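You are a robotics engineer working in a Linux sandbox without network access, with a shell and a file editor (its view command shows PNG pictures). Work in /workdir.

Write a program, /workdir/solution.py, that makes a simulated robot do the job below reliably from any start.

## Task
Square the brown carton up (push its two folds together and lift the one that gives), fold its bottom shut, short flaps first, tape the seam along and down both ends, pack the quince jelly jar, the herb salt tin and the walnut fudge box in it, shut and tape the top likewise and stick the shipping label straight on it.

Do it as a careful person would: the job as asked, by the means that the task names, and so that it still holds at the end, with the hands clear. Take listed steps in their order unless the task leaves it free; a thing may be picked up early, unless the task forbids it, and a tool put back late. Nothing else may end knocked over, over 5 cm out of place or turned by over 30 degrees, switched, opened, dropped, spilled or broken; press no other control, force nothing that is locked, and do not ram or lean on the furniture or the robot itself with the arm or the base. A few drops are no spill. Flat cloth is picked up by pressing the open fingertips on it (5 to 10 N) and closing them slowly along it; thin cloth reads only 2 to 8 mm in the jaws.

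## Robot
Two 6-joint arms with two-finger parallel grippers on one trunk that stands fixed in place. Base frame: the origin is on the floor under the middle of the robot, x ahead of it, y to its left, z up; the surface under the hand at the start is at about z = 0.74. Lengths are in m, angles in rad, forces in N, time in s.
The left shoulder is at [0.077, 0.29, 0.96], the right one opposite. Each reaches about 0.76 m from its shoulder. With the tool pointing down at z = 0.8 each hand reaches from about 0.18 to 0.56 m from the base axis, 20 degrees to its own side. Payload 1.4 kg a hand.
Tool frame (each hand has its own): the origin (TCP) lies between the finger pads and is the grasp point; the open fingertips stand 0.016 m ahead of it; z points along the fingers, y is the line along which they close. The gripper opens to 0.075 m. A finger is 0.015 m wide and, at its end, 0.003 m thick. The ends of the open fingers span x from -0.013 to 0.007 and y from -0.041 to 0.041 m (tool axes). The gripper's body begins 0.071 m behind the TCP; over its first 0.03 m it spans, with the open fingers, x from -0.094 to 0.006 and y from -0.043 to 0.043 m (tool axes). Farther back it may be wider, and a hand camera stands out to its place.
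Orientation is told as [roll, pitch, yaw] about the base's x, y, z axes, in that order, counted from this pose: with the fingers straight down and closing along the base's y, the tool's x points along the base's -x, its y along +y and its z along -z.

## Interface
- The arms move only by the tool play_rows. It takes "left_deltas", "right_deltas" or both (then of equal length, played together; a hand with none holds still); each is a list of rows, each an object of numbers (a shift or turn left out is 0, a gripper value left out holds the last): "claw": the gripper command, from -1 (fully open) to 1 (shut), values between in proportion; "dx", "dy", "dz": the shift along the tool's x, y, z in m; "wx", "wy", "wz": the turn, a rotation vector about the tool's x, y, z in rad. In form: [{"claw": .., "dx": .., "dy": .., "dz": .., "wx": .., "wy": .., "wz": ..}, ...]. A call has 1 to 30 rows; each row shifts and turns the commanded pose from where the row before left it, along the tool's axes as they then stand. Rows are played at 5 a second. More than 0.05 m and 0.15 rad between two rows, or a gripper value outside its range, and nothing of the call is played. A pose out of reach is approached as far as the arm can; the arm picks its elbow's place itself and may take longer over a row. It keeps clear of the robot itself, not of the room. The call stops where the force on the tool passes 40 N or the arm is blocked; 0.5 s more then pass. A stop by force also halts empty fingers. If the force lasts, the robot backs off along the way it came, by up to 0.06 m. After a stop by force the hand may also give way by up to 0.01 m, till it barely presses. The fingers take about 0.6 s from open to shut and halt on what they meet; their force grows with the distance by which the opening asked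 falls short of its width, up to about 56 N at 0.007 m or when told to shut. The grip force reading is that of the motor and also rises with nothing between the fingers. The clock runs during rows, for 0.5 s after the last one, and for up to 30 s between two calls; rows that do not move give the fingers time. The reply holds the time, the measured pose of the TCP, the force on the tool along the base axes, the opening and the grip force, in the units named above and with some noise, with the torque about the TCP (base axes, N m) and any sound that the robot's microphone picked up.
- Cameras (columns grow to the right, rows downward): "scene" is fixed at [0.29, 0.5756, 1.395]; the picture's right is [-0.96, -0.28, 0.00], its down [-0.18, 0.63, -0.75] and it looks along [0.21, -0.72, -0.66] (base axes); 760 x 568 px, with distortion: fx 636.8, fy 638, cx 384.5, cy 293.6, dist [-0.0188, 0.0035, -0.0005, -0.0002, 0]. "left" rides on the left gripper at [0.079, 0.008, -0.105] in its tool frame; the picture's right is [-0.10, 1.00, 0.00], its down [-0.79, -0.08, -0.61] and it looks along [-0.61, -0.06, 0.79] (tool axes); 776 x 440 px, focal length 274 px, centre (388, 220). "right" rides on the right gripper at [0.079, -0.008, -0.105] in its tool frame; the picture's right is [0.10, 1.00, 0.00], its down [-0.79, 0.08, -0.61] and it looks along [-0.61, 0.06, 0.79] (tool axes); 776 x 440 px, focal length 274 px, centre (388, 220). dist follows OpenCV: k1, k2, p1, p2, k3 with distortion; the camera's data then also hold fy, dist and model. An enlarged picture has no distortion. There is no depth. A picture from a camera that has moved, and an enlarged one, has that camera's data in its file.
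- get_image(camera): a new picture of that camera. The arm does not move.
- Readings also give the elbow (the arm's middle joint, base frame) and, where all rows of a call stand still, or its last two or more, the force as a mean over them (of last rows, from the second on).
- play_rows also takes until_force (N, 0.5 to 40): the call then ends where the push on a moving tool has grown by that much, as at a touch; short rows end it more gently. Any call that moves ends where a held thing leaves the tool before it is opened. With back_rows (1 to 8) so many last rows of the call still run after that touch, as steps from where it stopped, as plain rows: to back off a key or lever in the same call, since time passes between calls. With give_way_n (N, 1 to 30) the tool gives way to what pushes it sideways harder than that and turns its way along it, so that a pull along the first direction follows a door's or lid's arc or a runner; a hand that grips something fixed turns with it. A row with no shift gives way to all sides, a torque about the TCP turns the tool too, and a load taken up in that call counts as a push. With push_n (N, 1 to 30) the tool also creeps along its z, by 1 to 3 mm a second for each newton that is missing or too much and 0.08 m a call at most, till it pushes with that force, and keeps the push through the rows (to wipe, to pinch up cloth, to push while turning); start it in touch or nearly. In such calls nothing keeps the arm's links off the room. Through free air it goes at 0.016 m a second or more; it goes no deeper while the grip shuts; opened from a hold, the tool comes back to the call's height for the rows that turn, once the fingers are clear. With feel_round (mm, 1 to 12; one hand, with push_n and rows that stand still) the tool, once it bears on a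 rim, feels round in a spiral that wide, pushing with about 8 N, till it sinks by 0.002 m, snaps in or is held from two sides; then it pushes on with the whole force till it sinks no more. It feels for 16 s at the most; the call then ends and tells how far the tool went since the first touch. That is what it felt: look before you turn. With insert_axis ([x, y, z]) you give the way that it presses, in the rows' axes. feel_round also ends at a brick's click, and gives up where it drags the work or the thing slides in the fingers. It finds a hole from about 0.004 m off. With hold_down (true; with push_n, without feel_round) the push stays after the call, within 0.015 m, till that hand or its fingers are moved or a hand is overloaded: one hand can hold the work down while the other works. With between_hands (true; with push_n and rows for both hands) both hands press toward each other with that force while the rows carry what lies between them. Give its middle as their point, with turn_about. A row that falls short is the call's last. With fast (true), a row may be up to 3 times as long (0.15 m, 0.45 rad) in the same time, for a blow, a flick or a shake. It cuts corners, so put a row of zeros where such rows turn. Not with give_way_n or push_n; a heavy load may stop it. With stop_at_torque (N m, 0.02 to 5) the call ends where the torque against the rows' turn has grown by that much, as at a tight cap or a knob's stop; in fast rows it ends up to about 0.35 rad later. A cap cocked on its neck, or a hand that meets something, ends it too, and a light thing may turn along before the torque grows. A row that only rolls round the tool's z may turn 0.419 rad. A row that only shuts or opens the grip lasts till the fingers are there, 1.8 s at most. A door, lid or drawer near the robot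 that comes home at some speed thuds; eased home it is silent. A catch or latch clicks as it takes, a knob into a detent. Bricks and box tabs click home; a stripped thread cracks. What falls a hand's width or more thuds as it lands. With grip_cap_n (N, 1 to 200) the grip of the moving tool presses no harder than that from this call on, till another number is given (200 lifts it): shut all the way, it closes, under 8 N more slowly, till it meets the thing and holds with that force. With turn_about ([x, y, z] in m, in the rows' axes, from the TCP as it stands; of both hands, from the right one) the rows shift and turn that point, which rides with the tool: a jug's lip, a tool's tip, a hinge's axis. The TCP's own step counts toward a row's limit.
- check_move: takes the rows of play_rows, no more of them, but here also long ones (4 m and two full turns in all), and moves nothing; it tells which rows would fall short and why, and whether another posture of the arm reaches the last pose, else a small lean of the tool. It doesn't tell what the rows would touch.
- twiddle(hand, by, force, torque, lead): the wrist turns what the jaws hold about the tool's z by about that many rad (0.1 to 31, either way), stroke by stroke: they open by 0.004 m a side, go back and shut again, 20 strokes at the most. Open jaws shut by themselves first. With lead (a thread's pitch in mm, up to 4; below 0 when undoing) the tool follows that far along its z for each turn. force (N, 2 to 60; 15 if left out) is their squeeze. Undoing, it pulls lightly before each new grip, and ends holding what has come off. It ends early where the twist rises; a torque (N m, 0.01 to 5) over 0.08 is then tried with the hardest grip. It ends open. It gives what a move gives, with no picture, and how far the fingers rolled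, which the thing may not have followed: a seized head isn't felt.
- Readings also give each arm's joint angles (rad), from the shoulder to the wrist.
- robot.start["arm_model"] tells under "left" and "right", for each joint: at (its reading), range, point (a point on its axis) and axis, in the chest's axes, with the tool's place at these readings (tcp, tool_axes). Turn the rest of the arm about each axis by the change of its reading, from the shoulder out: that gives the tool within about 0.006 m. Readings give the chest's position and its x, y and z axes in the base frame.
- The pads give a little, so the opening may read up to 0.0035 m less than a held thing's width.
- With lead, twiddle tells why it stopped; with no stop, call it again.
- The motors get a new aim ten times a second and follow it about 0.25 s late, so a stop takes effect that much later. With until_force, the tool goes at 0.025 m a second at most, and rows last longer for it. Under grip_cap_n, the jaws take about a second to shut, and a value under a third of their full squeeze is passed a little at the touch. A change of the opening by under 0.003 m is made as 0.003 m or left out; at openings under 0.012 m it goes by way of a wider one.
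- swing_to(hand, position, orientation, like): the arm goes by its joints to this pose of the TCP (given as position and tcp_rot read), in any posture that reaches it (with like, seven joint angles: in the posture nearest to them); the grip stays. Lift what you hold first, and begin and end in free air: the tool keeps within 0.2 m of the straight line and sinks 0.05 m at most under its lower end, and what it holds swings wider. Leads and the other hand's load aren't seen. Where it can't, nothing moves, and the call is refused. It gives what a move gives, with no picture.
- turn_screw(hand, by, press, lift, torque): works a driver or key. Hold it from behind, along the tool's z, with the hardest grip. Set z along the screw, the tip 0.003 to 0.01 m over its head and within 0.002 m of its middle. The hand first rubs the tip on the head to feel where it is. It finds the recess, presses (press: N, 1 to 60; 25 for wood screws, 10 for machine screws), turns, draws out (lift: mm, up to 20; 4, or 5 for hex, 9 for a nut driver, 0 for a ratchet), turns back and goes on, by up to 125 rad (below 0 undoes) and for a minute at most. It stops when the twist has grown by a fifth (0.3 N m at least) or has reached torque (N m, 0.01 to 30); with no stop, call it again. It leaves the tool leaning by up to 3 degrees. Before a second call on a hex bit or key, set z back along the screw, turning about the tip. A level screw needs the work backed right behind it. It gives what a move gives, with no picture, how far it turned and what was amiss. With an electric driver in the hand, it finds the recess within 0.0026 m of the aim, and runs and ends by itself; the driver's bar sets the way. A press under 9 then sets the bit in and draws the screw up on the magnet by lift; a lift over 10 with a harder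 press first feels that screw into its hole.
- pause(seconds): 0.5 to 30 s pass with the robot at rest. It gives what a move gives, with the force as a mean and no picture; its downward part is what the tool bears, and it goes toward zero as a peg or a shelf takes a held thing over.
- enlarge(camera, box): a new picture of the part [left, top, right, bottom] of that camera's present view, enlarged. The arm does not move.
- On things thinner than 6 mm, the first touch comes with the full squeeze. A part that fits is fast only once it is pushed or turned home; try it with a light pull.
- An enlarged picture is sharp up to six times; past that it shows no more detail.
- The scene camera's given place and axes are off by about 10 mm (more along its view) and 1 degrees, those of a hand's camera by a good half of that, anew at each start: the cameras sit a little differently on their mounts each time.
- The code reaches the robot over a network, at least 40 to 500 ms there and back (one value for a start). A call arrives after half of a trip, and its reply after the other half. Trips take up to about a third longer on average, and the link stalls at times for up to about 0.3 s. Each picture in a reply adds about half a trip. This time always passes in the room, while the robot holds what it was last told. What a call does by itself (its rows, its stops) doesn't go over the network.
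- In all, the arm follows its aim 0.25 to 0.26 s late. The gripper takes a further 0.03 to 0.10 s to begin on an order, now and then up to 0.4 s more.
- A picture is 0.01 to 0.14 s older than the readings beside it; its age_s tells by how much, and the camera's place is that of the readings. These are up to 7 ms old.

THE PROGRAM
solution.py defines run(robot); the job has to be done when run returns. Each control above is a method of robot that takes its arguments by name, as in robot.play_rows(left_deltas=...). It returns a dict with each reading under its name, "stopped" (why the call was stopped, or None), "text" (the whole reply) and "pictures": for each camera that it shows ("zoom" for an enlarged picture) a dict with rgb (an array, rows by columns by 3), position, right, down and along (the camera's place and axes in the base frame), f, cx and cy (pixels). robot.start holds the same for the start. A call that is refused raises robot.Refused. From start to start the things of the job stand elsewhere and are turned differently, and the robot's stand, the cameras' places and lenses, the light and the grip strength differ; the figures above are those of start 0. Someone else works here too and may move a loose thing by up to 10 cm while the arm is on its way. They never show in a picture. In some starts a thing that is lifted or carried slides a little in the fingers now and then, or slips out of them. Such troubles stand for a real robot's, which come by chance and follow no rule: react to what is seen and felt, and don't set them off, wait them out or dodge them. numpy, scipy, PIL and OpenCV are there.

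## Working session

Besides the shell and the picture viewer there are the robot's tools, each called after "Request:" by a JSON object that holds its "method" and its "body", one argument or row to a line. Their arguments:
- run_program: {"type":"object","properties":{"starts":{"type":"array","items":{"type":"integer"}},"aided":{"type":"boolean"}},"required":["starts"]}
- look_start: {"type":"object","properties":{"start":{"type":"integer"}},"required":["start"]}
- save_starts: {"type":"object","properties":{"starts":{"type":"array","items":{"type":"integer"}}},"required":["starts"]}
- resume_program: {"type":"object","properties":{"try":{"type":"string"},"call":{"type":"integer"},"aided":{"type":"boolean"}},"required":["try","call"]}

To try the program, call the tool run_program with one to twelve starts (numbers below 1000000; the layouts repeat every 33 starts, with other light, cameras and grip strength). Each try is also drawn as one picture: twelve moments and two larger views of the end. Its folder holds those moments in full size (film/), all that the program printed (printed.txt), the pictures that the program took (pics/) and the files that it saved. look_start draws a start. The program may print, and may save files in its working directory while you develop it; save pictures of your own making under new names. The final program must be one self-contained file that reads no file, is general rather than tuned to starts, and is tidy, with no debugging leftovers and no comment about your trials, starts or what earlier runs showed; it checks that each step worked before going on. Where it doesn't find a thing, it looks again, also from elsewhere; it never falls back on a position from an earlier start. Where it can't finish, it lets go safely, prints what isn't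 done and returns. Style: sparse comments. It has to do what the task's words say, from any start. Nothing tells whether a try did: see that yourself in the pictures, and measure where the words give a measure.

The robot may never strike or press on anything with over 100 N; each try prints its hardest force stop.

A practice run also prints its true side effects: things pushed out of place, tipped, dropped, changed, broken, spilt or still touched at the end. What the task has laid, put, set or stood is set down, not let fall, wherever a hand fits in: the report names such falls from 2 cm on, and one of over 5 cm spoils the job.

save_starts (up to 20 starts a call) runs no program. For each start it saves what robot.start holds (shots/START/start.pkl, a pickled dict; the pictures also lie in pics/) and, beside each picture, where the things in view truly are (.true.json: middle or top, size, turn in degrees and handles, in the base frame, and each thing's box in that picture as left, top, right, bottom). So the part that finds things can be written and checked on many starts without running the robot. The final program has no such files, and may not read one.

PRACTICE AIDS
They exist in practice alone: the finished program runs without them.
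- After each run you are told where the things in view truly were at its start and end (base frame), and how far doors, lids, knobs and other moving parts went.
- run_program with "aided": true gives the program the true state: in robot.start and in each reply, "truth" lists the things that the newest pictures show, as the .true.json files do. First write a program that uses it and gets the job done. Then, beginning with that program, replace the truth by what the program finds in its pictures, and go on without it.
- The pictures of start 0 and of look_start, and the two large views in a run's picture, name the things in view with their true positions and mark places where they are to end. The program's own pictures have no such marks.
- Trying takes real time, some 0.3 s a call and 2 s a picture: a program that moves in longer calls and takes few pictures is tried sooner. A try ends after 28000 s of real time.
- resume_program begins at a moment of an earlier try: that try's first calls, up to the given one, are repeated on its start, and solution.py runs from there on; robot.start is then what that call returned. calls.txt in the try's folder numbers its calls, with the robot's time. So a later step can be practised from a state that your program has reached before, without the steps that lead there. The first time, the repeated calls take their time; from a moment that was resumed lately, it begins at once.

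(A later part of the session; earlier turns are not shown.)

```bash
cd /workdir && ls && wc -l src/*.py && cat src/k_tape.py
```

```text
dev
pics
runs
shots
solution.py
src
start0
tmp
   163 src/a_geom.py
   296 src/b_arm.py
   305 src/c_rig.py
   105 src/d_things.py
   175 src/e_camera.py
   151 src/f_survey.py
   152 src/g_seeing.py
   417 src/h_carton.py
   159 src/i_shut.py
   171 src/j_pack.py
   189 src/k_tape.py
   109 src/l_label.py
   289 src/m_job.py
  2681 total
# ---------------------------------------------------------------- taping

# The roller's way: mm along the seam, mm over the lid, the handle's rise in degrees, N along, N up, and rows.
FAR_HALF = np.array([
    (-150, -48, 82, 0, 0, 0), (-135, -48, 84, 0, 0, 3), (-120.5, -48, 84, 1.5, 0, 4), (-120.5, -48, 84, 5.5, .5, 5),
    (-120.5, -35, 84, 5.5, .8, 3), (-120.5, -22, 84, 5.5, .8, 3), (-120.5, -8, 84, 5.5, .8, 3),
    (-120.5, -8, 84, 1.5, .5, 3), (-118.5, 6, 84, 1.5, .3, 2), (-110, 9, 83, 1.5, -.5, 2), (-110, 8.4, 82, 2.7, -5, 3),
    (-110, 9, 82, 1, -.5, 3), (-97, 13, 80, 1, 0, 3), (-97, 12, 80, .5, -6, 3), (-70, 12, 74, .5, -6, 4)])
NEAR_HALF = np.array([
    FAR_HALF[-1], (0, 12, 56, .5, -6, 7), (50, 12, 48, .5, -6, 5), (98, 12, 43, .5, -6, 5), (100, 12, 42, .5, -2, 2),
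    (110, 8.4, 42, 0, -1.5, 2), (110, 8.4, 42, -1.8, -5, 3), (111, 9, 41, 0, -1, 3), (121.5, 3, 39, 0, -.3, 2),
    (120.5, -9, 36, -1, -.3, 2), (120.5, -9, 36, -5.5, -.5, 4), (120.5, -22, 31, -5.5, -.8, 3),
    (120.5, -33, 30, -5.5, -.8, 3), (120.5, -43, 30, -5.5, -.8, 3)])
CUTS = np.array([NEAR_HALF[-1], *((120.5, -46, rise, -4.5, -.3, 3) for rise in range(38, 69, 6))])
BACKHAND = pose(ry(-rad(20)) @ axes(-EZ, EX), [-.045, -.017, .008]) @ shift(-TIP)
FOREHANDS = pose(ry(-rad(np.arange(10, 36, 6.0))) @ axes(-EZ, -EX), [-.06, -.017, .012]) @ shift(-TIP)


def gun_at(along, up, rise):
    """The gun's frame in the lid's."""
    R = ry(-rad(rise)) @ np.array([[-1.0, 0, 0], [0, 0, 1], [0, 1, 0]])
    return pose(R, np.array([along, 0, up]) / 1000) @ shift(-ROLLER)


def backhand_merit(rig, G):
    return rig['right'].best_of(BACKHAND[None], over(rig, 'gun', G), hand_points(.055), room=0.02)[1]


def reach_gun(rig):
    """Where the tape gun cannot be gripped as it lies, a fingertip swings its handle round toward the arm."""
    arm, hub = rig['right'], shift([.037, .0075, 0])
    for _ in range(6):
        G = rig.places['gun']
        askew = wrap(heading(G[:3, 3] - base_of('right')) - heading(G[:3, 0]))
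        if askew < 1 and arm.best_of(FOREHANDS, over(rig, 'gun', G), hand_points(.055))[1] > 0.2:
            return G
        guns = G @ hub @ pose(rz(np.sign(askew) * rad([-12, 0, 18, 36]))) @ inv(hub)
        tips = guns @ shift([-.075, np.sign(askew) * .012 - .017, .026])
        stages = [(T, rig.solids(gun=solids_of('gun', gun))) for T, gun in zip(tips[1:], guns[1:])]
        stages += [(raised(tips[0], up), rig.solids()) for up in (0, .05)]
        path = tips @ arm.choose('swing the tape gun round', stages, lambda R: 0.4 * np.arccos(-R[:, 2, 2]))
        rig.travel(right=raised(path[0], 0.05), jaws={'right': 0})
        rig.move(right=path, step=0.012)
        rig.note('gun', guns[-1])
        rig.move(right=[between(path[-1], path[-2], 0.5), raised(path[-2], 0.06)], step=0.02)
        rig.see('gun', 'right', closely=True)
    raise Failed('the tape gun lies out of reach')


def stage_gun(rig):
    """Lays the tape gun aside, turned so that the right hand can take it as it has to for taping."""
    G, points = reach_gun(rig), points_of('gun')
    x, y, yaw = grid(np.arange(.3, .53, .02), np.arange(-.74, -.5, .02), rad(np.arange(0, 61, 10)))
    spots = pose(rz(yaw), np.c_[x, y, 0 * x + TABLE])
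    P = apply(spots, points[::2])
    busy = rings(SPOT[False], .2, [TABLE])
    if rig.carton.angle == FLAT:
        busy = np.vstack([busy, apply(flat_goal(rig), [[.3, -.1, 0], [.3, 0, 0], [.26, .12, 0]])])
    away = np.linalg.norm(P[:, :, None, :2] - busy[:, :2], axis=3).min((1, 2))
    cost = 8 * np.maximum(0, 0.1 - away) + np.hypot(x - .37, y + .66)
    cost += 99 * ((rig.on_table(apply(spots, [.03, 0, 0])) < 0.05) | (rig.room(P, ['gun']).min(1) < 0.02))
    best = (-9, None, None)
    for k in np.argsort(cost)[:150]:
        if 1 - cost[k] > best[0] and (merit := backhand_merit(rig, spots[k])) > 0.3:
            stages = over(rig, 'gun', spots[k]) + over(rig, 'gun', G)
            j, other = rig['right'].best_of(FOREHANDS, stages, hand_points(.055))
            best = max(best, (min(merit, other) - cost[k], spots[k], j), key=lambda plan: plan[0])
    need(best[0] > -1, 'there is no room for the tape gun')
    pick_up(rig, 'right', 'gun', FOREHANDS, 0.1 * np.abs(np.arange(len(FOREHANDS)) - best[2]))
    if rig.home is None:
        rig.home = rig.places['gun']
    put_down(rig, 'right', best[1])
    rig.movable.discard('gun')


def return_gun(rig):
    reach_gun(rig)
    stages = over(rig, 'gun', rig.home)
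    merits = [rig['right'].best_of(H[None], stages, hand_points(.055))[1] for H in FOREHANDS]
    pick_up(rig, 'right', 'gun', FOREHANDS, -np.array(merits))
    put_down(rig, 'right', rig.home)


def gun_sweep(rig, lid, H, legs, margin=0.0):
    """The right arm and the gun as solids at each leg, as they stand and, with a margin, as they are told to."""
    arm, sweep, (width, _, _, weight, centre) = rig['right'], [], GRIPS['gun']
    for *place, along, up, _ in legs:
        G = lid @ gun_at(*place)
        q = arm.angles(G @ H)
        asked = leaning('right', q - arm.offsets, lid[:3, :3] @ [along, 0, up], apply(inv(H), ROLLER))
        asked = leaning('right', asked, EZ * weight, apply(inv(H), centre))
        sweep.append({**arm_solids('right', q, width, arm.footing), **solids_of('gun', G),
                      **told(grown(arm_solids('right', asked, width), margin))})
    return sweep


def roll_on(rig, lid, H, legs):
    """Goes from the first leg to the last, and lets the arm catch up after each."""
    for start, (*place, along, up, rows) in zip(legs, legs[1:]):
        path = [lid @ gun_at(*point) @ H for point in np.linspace(start[:3], place, int(rows) + 1)[1:]]
        rig.play({'right': path}, pushes={'right': lid[:3, :3] @ [along, 0, up]})
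        rig.debug_roller(lid, H, place, along, up)


def cut_tape(rig, lid, H):
    """Tips the gun till the blade is heard to cut, and draws it off the wall."""
    for legs in zip(CUTS, CUTS[1:]):
        roll_on(rig, lid, H, legs)
        if rig.sounds[-1:] == ['snap'] and legs[1][2] > 45:
            break
    along, up, rise = legs[1][:3]
    roll_on(rig, lid, H, [legs[1], (along, up, rise, 0, 0, 3), (along + 25, up, rise, 0, 0, 4)])


def hold_aside(rig, lid, H):
    """The left hand leaves the seam and holds the carton by the far edge of its lid."""
    arm, P = rig['left'], lid @ shift([.06, -.06, 0])
    sweep = gun_sweep(rig, lid, H, NEAR_HALF[:1])
    sweep += gun_sweep(rig, lid, H, [*NEAR_HALF[[2, 5, 8, 11, 13]], CUTS[5]], 0.025)
    hold = arm.choose('hold the carton', [(P, {**rig.solids(), **solids}, -EZ * 15) for solids in sweep],
                      lambda R: 0.4 * np.arccos(-R[:, 2, 2]))
    rig.press(left=0 * EZ)
    rig.move(left=raised(arm.aim, 0.025))
    arm.point = TIP
    rig.travel(left=raised(P @ hold, 0.025), jaws={'left': 0})
    rig.move(left=P @ hold, step=0.01, pushes={'left': -EZ * 3})
    rig.press(left=-EZ * 15)


def tape_cover(views, F, lengths):
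    """How much of a stretch along the frame's x is seen to be redder than the card beside it; nan if out of sight."""
    along, across = np.meshgrid(lengths, (-.055, .055, -.008, .008))
    P, rises = apply(F, np.stack([along, across, 0 * along], -1)), []
    for view in views:
        if unit(view.eye - F[:3, 3]) @ F[:3, 2] > 0.3:
            red = view.read(view.tinted((1, 0, 0), 1), P)
            red[red < 0.12] = np.nan  # grey: glare, or an arm
            rises.append(red[2:] - np.fmin(*red[:2]))
    rises = np.ma.median(np.ma.masked_invalid(np.reshape(rises, (-1, 2, len(lengths)))), 0) if rises else None
    return np.nan if rises is None or rises.count() < 0.7 * rises.size else (rises > 0.12).mean()


def taped(rig):
    """Whether tape is seen all along the seam and down both ends."""
    lid = rig.see_carton(rig.carton).lid()
    views = rig.glance(rig.carton.points())
    for hand, way, lengths in (('right', 0, np.arange(-.1, .101, .01)), ('right', -1, np.arange(-.005, .0151, .004)),
                               ('left', 1, np.arange(-.015, .0051, .004))):
        F = lid @ pose(ry(way * np.pi / 2), [way * (LONG / 2 + CARD), 0, -.025 * abs(way)])
        for aside in (0, .5, -.5):
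            if np.isnan(tape_cover(views, F, lengths)):
                views += rig.visit(hand, F[:3, 3], aside * F[:3, 1] - F[:3, 2] - 0.7 * EZ, 0.26)
        rig.debug_tape(views, F, lengths)
        if tape_cover(views, F, lengths) < 0.8:
            return False
    return True


def tape(rig):
    """Shuts the long flaps and runs one strip up the far wall, along the seam and down the near wall."""
    if backhand_merit(rig, rig.places['gun']) < 0.15:
        stage_gun(rig)
    lid = rig.carton.lid()
    lid = hold_shut(rig, gun_sweep(rig, lid, BACKHAND, FAR_HALF[[1, 6, 9, -1]])).lid()
    H = pick_up(rig, 'right', 'gun', BACKHAND[None])
    rig['right'].point = apply(inv(H), ROLLER)
    rig.travel(right=lid @ gun_at(*FAR_HALF[0, :3]) @ H)
    rig.settle('right')
    rig.press(left=-EZ * 17)
    rig.mark('ready%d' % rig.carton.upright())
    lay_strip(rig, lid, H)


def lay_strip(rig, lid, H):
    rig.sounds.clear()
    roll_on(rig, lid, H, FAR_HALF)
    hold_aside(rig, lid, H)
    roll_on(rig, lid, H, NEAR_HALF[:-1])
    whole = 'snap' not in rig.sounds
    roll_on(rig, lid, H, NEAR_HALF[-2:])
    cut_tape(rig, lid, H)
    rig.debug('cut')
    rig.press(left=0 * EZ)
    rig.move(left=raised(rig['left'].aim, 0.02) @ shift(-EZ * 0.02), jaws={'left': 0.012}, step=0.012)
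    rig.debug('lifted')
    rig.travel(left=REST['left'])
    rig.debug('left gone')
    put_down(rig, 'right', rig.places['gun'])
    need(taped(rig) and whole, 'the tape does not run all the way')
```

```bash
cd /workdir && cat src/i_shut.py && cat src/m_job.py
```

```text
# ---------------------------------------------------------------- shutting an end

SPRING = 0.62  # the part of its bend that a crease keeps


def fold_short_flaps(rig):
    """Each hand bends a short flap in with the pad of a finger, both at once so that the carton stays put.

    Tells whether the flaps gave.
    """
    c, flaps, width = rig.carton, dict(zip(HANDS, SHORTS)), 0.04
    most = {'left': 124 if c.upright() else 140, 'right': 140}  # the left flap must not be bent onto the tin
    slant, tilt, side = grid(range(-48, 49, 8), range(0, 61, 6), (-1, 1))
    R = rx(-rad(tilt)) @ slanted(slant, side)
    pads = np.c_[0 * side + 0.003, -side * width / 2, 0 * side + 0.014]
    options = pose(R) @ shift(-pads)
    points, cost = beyond_tips(width), abs(slant) * .003 + abs(tilt - 15) * .006
    creases = {hand: c.flap(*flaps[hand], 0) @ shift(EX * SIDE[hand] * 0.01) for hand in HANDS}
    F = {hand: pose(axes(creases[other_of(hand)][:3, 3] - T[:3, 3], T[:3, 0]), T[:3, 3])
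         for hand, T in creases.items()}

    def spot(hand, part, out=0.0, up=0.0):
        return F[hand] @ shift(rx(rad(most[hand]) * part) @ [0, 0.055 + up, -CARD / 2 - out])

    def bent(part):
        return c.but(flaps={flaps[hand]: rad(most[hand]) * part for hand in HANDS})

    H, halfway = {}, {'halfway': box(c.lid(), [-.01, -.2, 0], [0, .2, .3])}
    for turn, hand in enumerate(HANDS * 2):
        other = other_of(hand)
        stages = [(spot(hand, *way), {**rig.solids(carton=bent(way[0]).solids([flaps[hand]])),
                                      **(rig[other].solids(spot(other, *way) @ H[other], width) if H else halfway)})
                  for way in ((0, .025, .03), (0,), (.3,), (.6,), (.92,))]
        k, merit = rig[hand].best_of(options, stages, points, cost, .015)
        need(merit > 0.1 or turn < 2, f'the {hand} hand finds no way to fold a short flap')
        H[hand], rig[hand].point = options[k], pads[k]

    def follow(parts, force, step, *off):
        pushes = {hand: F[hand][:3, :3] @ rx(rad(most[hand]) * parts[-1]) @ EZ * force for hand in HANDS}
        rig.move(**{hand: [spot(hand, part, *off) @ H[hand] for part in parts] for hand in HANDS}, step=step,
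                 pushes=pushes)

    def reached(hand):
        return heading(apply(inv(F[hand]) @ rig[hand].now(), rig[hand].point)[1:])

    rig.travel(**{hand: spot(hand, 0, .025, .03) @ H[hand] for hand in HANDS}, jaws=dict.fromkeys(HANDS, width))
    rig.confirm()
    rig.expect(c, bent(0.35))
    follow([0], 0, .015, .008)
    rig.settle(*HANDS)
    follow([.06], 2.5, .012)
    follow(np.linspace(.06, .22, 5), 3.3, .012)
    follow(np.linspace(.22, .4, 4), 3.3, .012)
    rig.debug(f'gave {np.degrees([*map(reached, HANDS)]).round()}')
    gave = min(map(reached, HANDS)) > rad(20)
    if gave:
        follow(np.linspace(.4, .7, 5), 3.3, .012)
        follow(np.linspace(.7, 1, 5), 3.3, .012)
        rig.call('pause', seconds=4)
        rig.debug('bent')
    rig.expect(c.but(flaps={flaps[hand]: SPRING * reached(hand) for hand in HANDS}))
    follow(np.linspace(1, .47, 8) if gave else [.2, -.05], 0, .02)
    rig.move(**{hand: rig[hand].aim @ shift(-EZ * .03) for hand in HANDS})
    for arm in rig.arms.values():
        arm.point = TIP
    rig.review()
    return gave


def pinch_end(rig, flap, others):
    """The left hand takes an upright long flap by its near end. Returns the hold."""
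    c, way = rig.carton, 1 if flap == FRONT else -1
    holds, slant, _ = pinches(way * np.arange(48, 97, 8), -way * np.array([.08, .07]), 0.018)
    solids = {**rig.solids(carton=c.solids([flap, *SHORTS])), **others}
    stages = [(c.flap(*flap, rad(angle)), solids, -EZ * 2) for angle in (0, 40, 76)]
    H = holds[rig['left'].select('bend a long flap', holds, stages, hand_points(0.01), abs(abs(slant) - 80) * .002)]
    rig.travel(left=c.flap(*flap) @ H @ shift(-EZ * 0.045), jaws={'left': 0.04})
    A = rig.confirm().flap(*flap) @ H
    rig.expect(c.but(flaps={flap: rad(45), **dict.fromkeys(SHORTS, rad(87))}))
    rig.move(left=[A @ shift(-EZ * 0.03), A], step=0.015)
    rig.settle('left')
    rig.grip('left', [.02, .01, 0], 4)
    pinched(rig, 'left')
    return H


def bend(rig, flap, H, first, last, down):
    poses = [rig.carton.flap(*flap, rad(angle)) @ H for angle in np.linspace(first, last, 8)]
    rig.move(left=poses, step=0.012, pushes={'left': -EZ * down})
    need(gap(rig['left'].now(), poses[-1])[0] < 0.03, 'a long flap does not bend')


def let_spring(rig, flap, H):
    bend(rig, flap, H, 80, 48, 0)
    rig.grip('left', 0.025, 3)
    rig.move(left=rig['left'].aim @ shift(-EZ * 0.05), step=0.02)
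    rig.review()


def bend_front_flap(rig):
    """Bends the first long flap till it stays half shut, while the right hand holds the short ones down."""
    c = rig.carton
    lid = c.lid()
    tilt, aside = grid(range(8, 29, 2), np.arange(.012, .041, .004))
    holds = pose(rx(-rad(tilt)) @ axes(-EZ, EY), np.c_[0 * tilt, aside, 0 * tilt - 0.011]) @ shift(-TIP)
    back = 7 + np.clip(np.degrees(c.flaps.get(BACK, 0)), -4, 0)
    stages = [(lid @ shift([0, .01, .06]), rig.solids(carton=c.folded(0, back, 80).solids())),
              *((lid, rig.solids(carton=c.folded(angle, back).solids(SHORTS))) for angle in (0, 20, 40, 60, 75))]
    hold = lid @ holds[rig['right'].select('hold the short flaps', holds, stages, hand_points(OPEN))]
    H = pinch_end(rig, FRONT, rig['right'].solids(hold, OPEN, -EZ * 4))
    rig.travel(right=raised(hold, 0.035) @ shift(-EZ * 0.03), jaws={'right': OPEN})
    rig.settle('right')
    rig.move(right=[raised(hold, 0.03), hold], step=0.015, pushes={'right': -EZ * 4})
    rig.press(2, right=-EZ * 4)
    rig.debug('held')
    need(rig['right'].now()[2, 3] < hold[2, 3] + 0.016, 'the short flaps do not go down')
    bend(rig, FRONT, H, 0, 80, 2)
    rig.debug('rolled')
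    rig.move(right=raised(hold, 0.02) @ shift(-EZ * 0.045), pushes={'right': 0 * EZ})
    rig.believe(c.folded(80, 0, 90))
    rig.travel(right=REST['right'])
    let_spring(rig, FRONT, H)


def bend_back_flap(rig):
    H = pinch_end(rig, BACK, {})
    rig.press(left=-EZ * 2.5)
    bend(rig, BACK, H, 0, 80, 2.5)
    rig.call('pause', seconds=4)
    rig.debug('rolled')
    let_spring(rig, BACK, H)


def hold_shut(rig, others):
    """The left hand presses both long flaps down with its open fingertips, and stays clear of the other solids."""
    shut, point = rig.carton.folded(90, 90, 90), np.array([.005, 0, .016])
    lid = shut.lid()
    tilt, along = grid(range(30, 76, 5), (.04, .06, .08))
    holds = pose(ry(rad(tilt)) @ axes(-EZ, EX), along[:, None] * EX) @ shift(-point)
    around = rig.solids(carton=shut.solids([FRONT, BACK, *SHORTS]))
    stages = [(raised(lid, 0.07), rig.solids()), *((lid, {**around, **solids}, -EZ * 17) for solids in others),
              (raised(lid, 0.025), grown(others[-1], 0.01))]
    cost = tilt * .004 + along * 2
    H = lid @ holds[rig['left'].select('hold the flaps down', holds, stages, hand_points(.03), cost, .02)]
    rig['left'].point = point
    rig.things['carton'] = shut.folded(40, 40).solids()
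    rig.travel(left=raised(H, 0.08), jaws={'left': OPEN})
    rig.confirm()
    rig.expect(shut, shut.folded(48, 48, 87))
    rig.move(left=raised(H, 0.05))
    rig.settle('left')
    angles, radius = rad(np.r_[np.linspace(40, 90, 14), 90, 90]), 0.058
    widths = np.minimum(OPEN, SHORT + CARD - 2 * radius * np.sin(angles) + CARD * np.cos(angles))
    pushes = -EZ * np.interp(np.arange(16), [-1, 3, 8, 15], [0, 5, 8, 11])[:, None]
    rig.play({'left': [raised(H, radius * np.cos(angle)) for angle in angles]}, {'left': widths}, {'left': pushes})
    rig.debug('pressed')
    need(rig['left'].now()[2, 3] < H[2, 3] + 0.012, 'the long flaps do not go down')
    rig.believe(shut)
    return rig.see_carton(shut)
# ---------------------------------------------------------------- the job

VISITS = (('right', [.3, .8, -.8]), ('left', [.3, -.8, -.7]), ('right', [.6, .2, -1]))


class Job(Rig):
    """The arms, and what is known of the things on the table."""

    def __init__(self, robot):
        super().__init__(robot)
        self.places, self.carton, self.outcomes, self.views = {}, None, (), []
        self.table = self.width = self.home = self.label = None
        self.movable = {'carton', 'gun', *GOODS}

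    def survey(self):
        views, angles, scenes = look_around(self)
        flat = calibrate(self, views, angles)
        self.believe(Carton(planar(*flat), FLAT))
        parts = flat_carton(flat)
        for name, middle in (('gun', (.42, -.48)), *((name, (.47, .1)) for name in (*GOODS, 'label'))):
            x = find(views[::2], name, middle, 0.28)[0]
            x = fit(views, appearance(name), x, (.01, .01, .1), (.005, .003))[0]
            self.note(name, planar(*x))
            parts += appearance(name)(x)
        self.scene_fix = align_scene(scenes, parts, self.carton.middle())
        self.table, self.width, self.things['others'] = map_table(views, self.things, self.carton.middle()[:2])

    def on_table(self, P):
        """How far the points lie inside the table's edges."""
        x, y, _ = np.moveaxis(apply(inv(self.table), P), -1, 0)
        return np.minimum(x, np.minimum(y, self.width - y))

    def room(self, P, without=()):
        """How far the points lie from all things."""
        return np.min([distance(solid, P) for name, solid in self.solids(None, without).items() if name != 'table'], 0)

    def believe(self, carton):
        self.carton, self.things['carton'] = carton, carton.solids()

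    def note(self, name, T):
        if name == 'label':
            T = T @ pose(rz(np.pi * (T[0, 0] < 0)))
            self.things['sheet'] = {'': box(T, [-.06, -.042, .055], [.06, .042, .088])}
        self.places[name], self.things[name] = T, solids_of(name, T)

    def glance(self, around):
        """Views of the points from the scene camera, and from each hand that happens to have them in sight."""
        views = [self.view('scene', around)]
        for hand, arm in self.arms.items():
            Y = apply(inv(arm.now() @ arm.mount @ arm.lens), around)
            if (np.abs(Y[:, :2]) < Y[:, 2:] * [1.3, .75]).all(1).mean() > 0.3:
                views.append(self.view(hand))
        return views

    def visit(self, hand, target, direction, distance):
        """A view of the target from a free hand, which then goes back; none if it cannot get there."""
        back = self[hand].aim
        if self[hand].push.any() or len(self[hand].load):
            return []
        try:
            self.travel(**{hand: view_pose(self, hand, target, direction, distance)})
        except Failed:
            return []
        view = self.view(hand)
        self.travel(**{hand: back})
        return [view]

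    def see(self, name, hand, closely=False):
        """Finds a loose thing again, first where it was, then all round, from other sides and tipped over."""
        def search(look, radius):
            found, share = find(views, look, x[:2], radius)
            taken = any(distance(self.things[other][''], [*found[:2], TABLE + .02]) < 0.01
                        for other in GOODS if other != name and other in self.things and other in self.places)
            return found, share * (not taken), look

        look = 'lying ' + name if lies(self.places[name]) else name
        T = self.places[name] @ inv(LYING.get(look, np.eye(4)))
        x, middle = np.r_[T[:2, 3], heading(T[:3, 0])], T[:3, 3] + EZ * 0.04
        views = self.visit(hand, middle, [.4, 0, -1], 0.22) if closely else [self.view(hand)]
        found, share = fit(views, appearance(look), x, (.02, .02, .2 if SYMMETRY[look] else 1e-6))[:2]
        for radius, side in ((.12, None), (.15, 0), (.25, .5), (.25, -.5)):
            if share > 0.5:
                break
            views += [self.view('scene', middle + shell([-radius] * 3, [radius] * 3, 1))] if side is None else \
                self.visit(hand, middle, [.4, side, -1], 0.36)
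            looks = [look] if side is None else [look for look in (name, 'lying ' + name) if look in SYMMETRY]
            found, share, look = max((search(look, radius) for look in looks), key=lambda result: result[1])
        need(share > 0.35, f'the {name} is not to be seen')
        yaw = x[2] + (wrap(found[2] - x[2], SYMMETRY[look]) if SYMMETRY[look] else 0)
        self.note(name, planar(*found[:2], yaw) @ LYING.get(look, np.eye(4)))
        return self.places[name]

    def see_carton(self, *guesses):
        """Finds the carton in one of the guessed states; looks from other sides as long as it is in doubt."""
        P, middle = guesses[0].points(), guesses[0].middle()
        self.views = views = self.glance(middle + (P - middle) * 1.7)
        visits = iter(VISITS)
        while True:
            fits = [fit_carton(views, c, 0) for c in guesses]
            if len(fits) > 1 or fits[0][1] < 0.58:
                fits += [fit_carton(views, c, 0.13) for c in guesses]
            carton, share, error = max(fits, key=lambda found: found[1])
            self.debug_fit(views, guesses, 0, carton, share, error)
            if share > 0.42:
                self.believe(carton)
            if share > 0.53 and error < 0.0035:
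                break
            target = carton.middle() if share > 0.42 else middle
            more = next(filter(None, (self.visit(hand, target, direction, 0.36) for hand, direction in visits)), None)
            if not more:
                break
            views += more
        need(share > 0.42, 'the carton is not to be seen as it should stand')
        return carton

    def expect(self, *outcomes):
        """Notes how the carton may come out of what the hands are about to do."""
        self.outcomes = outcomes

    def review(self):
        """Looks how the carton has come out."""
        self.believe(self.outcomes[0])
        self.see_carton(*self.outcomes)

    def confirm(self, within=0.008):
        """Makes sure that the carton is still where the hands were sent."""
        before = self.carton.frame
        need((np.array(gap(self.see_carton(self.carton).frame, before)) < [within, 0.08]).all(), 'the carton has moved')
        return self.carton


def let_be(rig):
    """Sets down what is held, lets go of the carton and draws the hands back."""
    rig.things['carton'] = {(k, name): solid for k, c in enumerate([rig.carton, *rig.outcomes])
                            for name, solid in c.solids().items()}
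    dropped = {arm.held[0]: hand for hand, arm in rig.arms.items() if arm.lost_load()}
    for name, hand in dropped.items():
        G = rig[hand].now() @ inv(rig[hand].held[1])
        rig.note(name, planar(*G[:2, 3], heading(G[:3, 0])))
        rig[hand].carry()
    for hand in sorted(HANDS, key=lambda hand: rig[hand].held is not None):
        arm = rig[hand]
        with suppress(Failed):
            rig.press(**{hand: 0 * EZ})
            if not arm.held:
                let_go(rig, hand, min(OPEN, arm.width + 0.025 * (arm.jaws < 0.001 < arm.width)))
            rig.move(**{hand: raised(arm.aim, .05) if arm.held else raised(arm.aim, .01) @ shift(-EZ * .05)}, step=.02)
        with suppress(Failed):
            if arm.held:
                put_down(rig, hand, rig.places[arm.held[0]])
            rig.travel(**{hand: REST[hand]})
    for name, hand in dropped.items():
        with suppress(Failed):
            rig.see(name, hand, closely=True)


def persist(rig, action, done=None, tries=5):
    """Repeats an action till its aim is seen to be reached, or it runs through; a hitch means a fresh start."""
    reason = 'it does not come out as it should'
    for _ in range(tries):
        if done and done(rig.carton):
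            return
        try:
            rig.expect()
            action(rig)
            if not done:
                return
        except Failed as hitch:
            reason = str(hitch)
            rig.debug('HITCH ' + reason)
            print(f'Starting afresh, since {reason}.')
            let_be(rig)
            rig.see_carton(rig.carton, *rig.outcomes)
    need(done and done(rig.carton), reason)


def lay_flat_open(rig):
    flat = flat_goal(rig)
    sliding = sum(gap(flat, rig.carton.frame)) > 0.001
    make_room(rig, flat, sliding)
    if sliding:
        slide_flat(rig, flat)
    open_up(rig)


def square(rig):
    def on_end(c):
        return abs(c.frame[2, 1]) > 0.7

    def next_step(rig):
        c = rig.carton
        if on_end(c) and at_spot(c, SPOT[False], 0.045, 30):
            square_up(rig)
        elif on_end(c):
            shift_carton(rig, SPOT[False])
        elif c.angle > rad(33):
            stand_up(rig)
            rig.mark('stood')
        else:
            lay_flat_open(rig)
            rig.mark('half')

    persist(rig, next_step, lambda c: on_end(c) and rad(85) < c.angle < rad(99), 16)


def straighten(rig, spot, *leeway):
    """Brings the carton to a spot, or as near to it as it will go."""
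    with suppress(Failed):
        persist(rig, lambda rig: shift_carton(rig, spot), lambda c: at_spot(c, spot, *leeway), 3)


def in_place(action):
    """The action, done after the carton has been brought back to its spot, if it has strayed and is still open."""
    def prepared(rig):
        if rig.carton.flaps.get(FRONT, 0) < rad(70):
            straighten(rig, SPOT[rig.carton.upright()], 0.022, 7)
        action(rig)
    return prepared


def shut(rig):
    def bent(*flaps):
        return lambda c: min(c.flaps.get(flap, 0) for flap in flaps) > rad(30 if len(flaps) == 1 else 60)

    def fold(rig):
        straighten(rig, *([SPOT[True]] if upright else [SQUARED, 0.022, 9]))
        if not fold_short_flaps(rig) and upright:
            splay(rig, FRONT)
            splay(rig, BACK)

    upright = rig.carton.upright()
    persist(rig, fold, bent(*SHORTS))
    rig.mark('short%d' % upright)
    straighten(rig, SPOT[upright])
    persist(rig, in_place(bend_front_flap), bent(FRONT))
    persist(rig, in_place(bend_back_flap), bent(BACK))


def seal(rig):
    try:
        persist(rig, in_place(tape))
    except Failed:
        if not (min(rig.carton.flaps.get(flap, 0) for flap in (FRONT, BACK)) > rad(85) and taped(rig)):
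            raise


def pack(rig):
    straighten(rig, SPOT[True])
    for name in STOWAGE:
        persist(rig, lambda rig: stow(rig, name), lambda c: name not in rig.places)


def label(rig):
    persist(rig, stick_label)
    check_label(rig)


def finish(rig):
    persist(rig, return_gun, lambda c: (np.array(gap(rig.places['gun'], rig.home)) < [0.03, 0.3]).all())
    rig.travel(**REST)


STEPS = [('look round', lambda rig: rig.survey()),
         ('lay the tape gun ready', lambda rig: persist(rig, stage_gun)),
         ('square the carton up', square),
         ('fold the bottom shut', shut),
         ('tape the bottom', seal),
         ('turn the carton over', lambda rig: persist(rig, turn_over, lambda c: turned_over(rig))),
         ('pack the goods', pack),
         ('fold the top shut', shut),
         ('tape the top', seal),
         ('stick the label on', label),
         ('put the tape gun back', finish)]


def run(robot):
    rig = Job(robot)
    for k, (_, step) in enumerate(STEPS):
        try:
            step(rig)
        except Exception as trouble:
            left = [name for name, _ in STEPS[k:]]
            with suppress(Exception):
                let_be(rig)
                finish(rig)
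                left.pop()
            print(f'Stopped, since {trouble}. Not done: {", ".join(left) or "nothing"}.')
            return
    print('The carton is packed, taped and labelled.')
```

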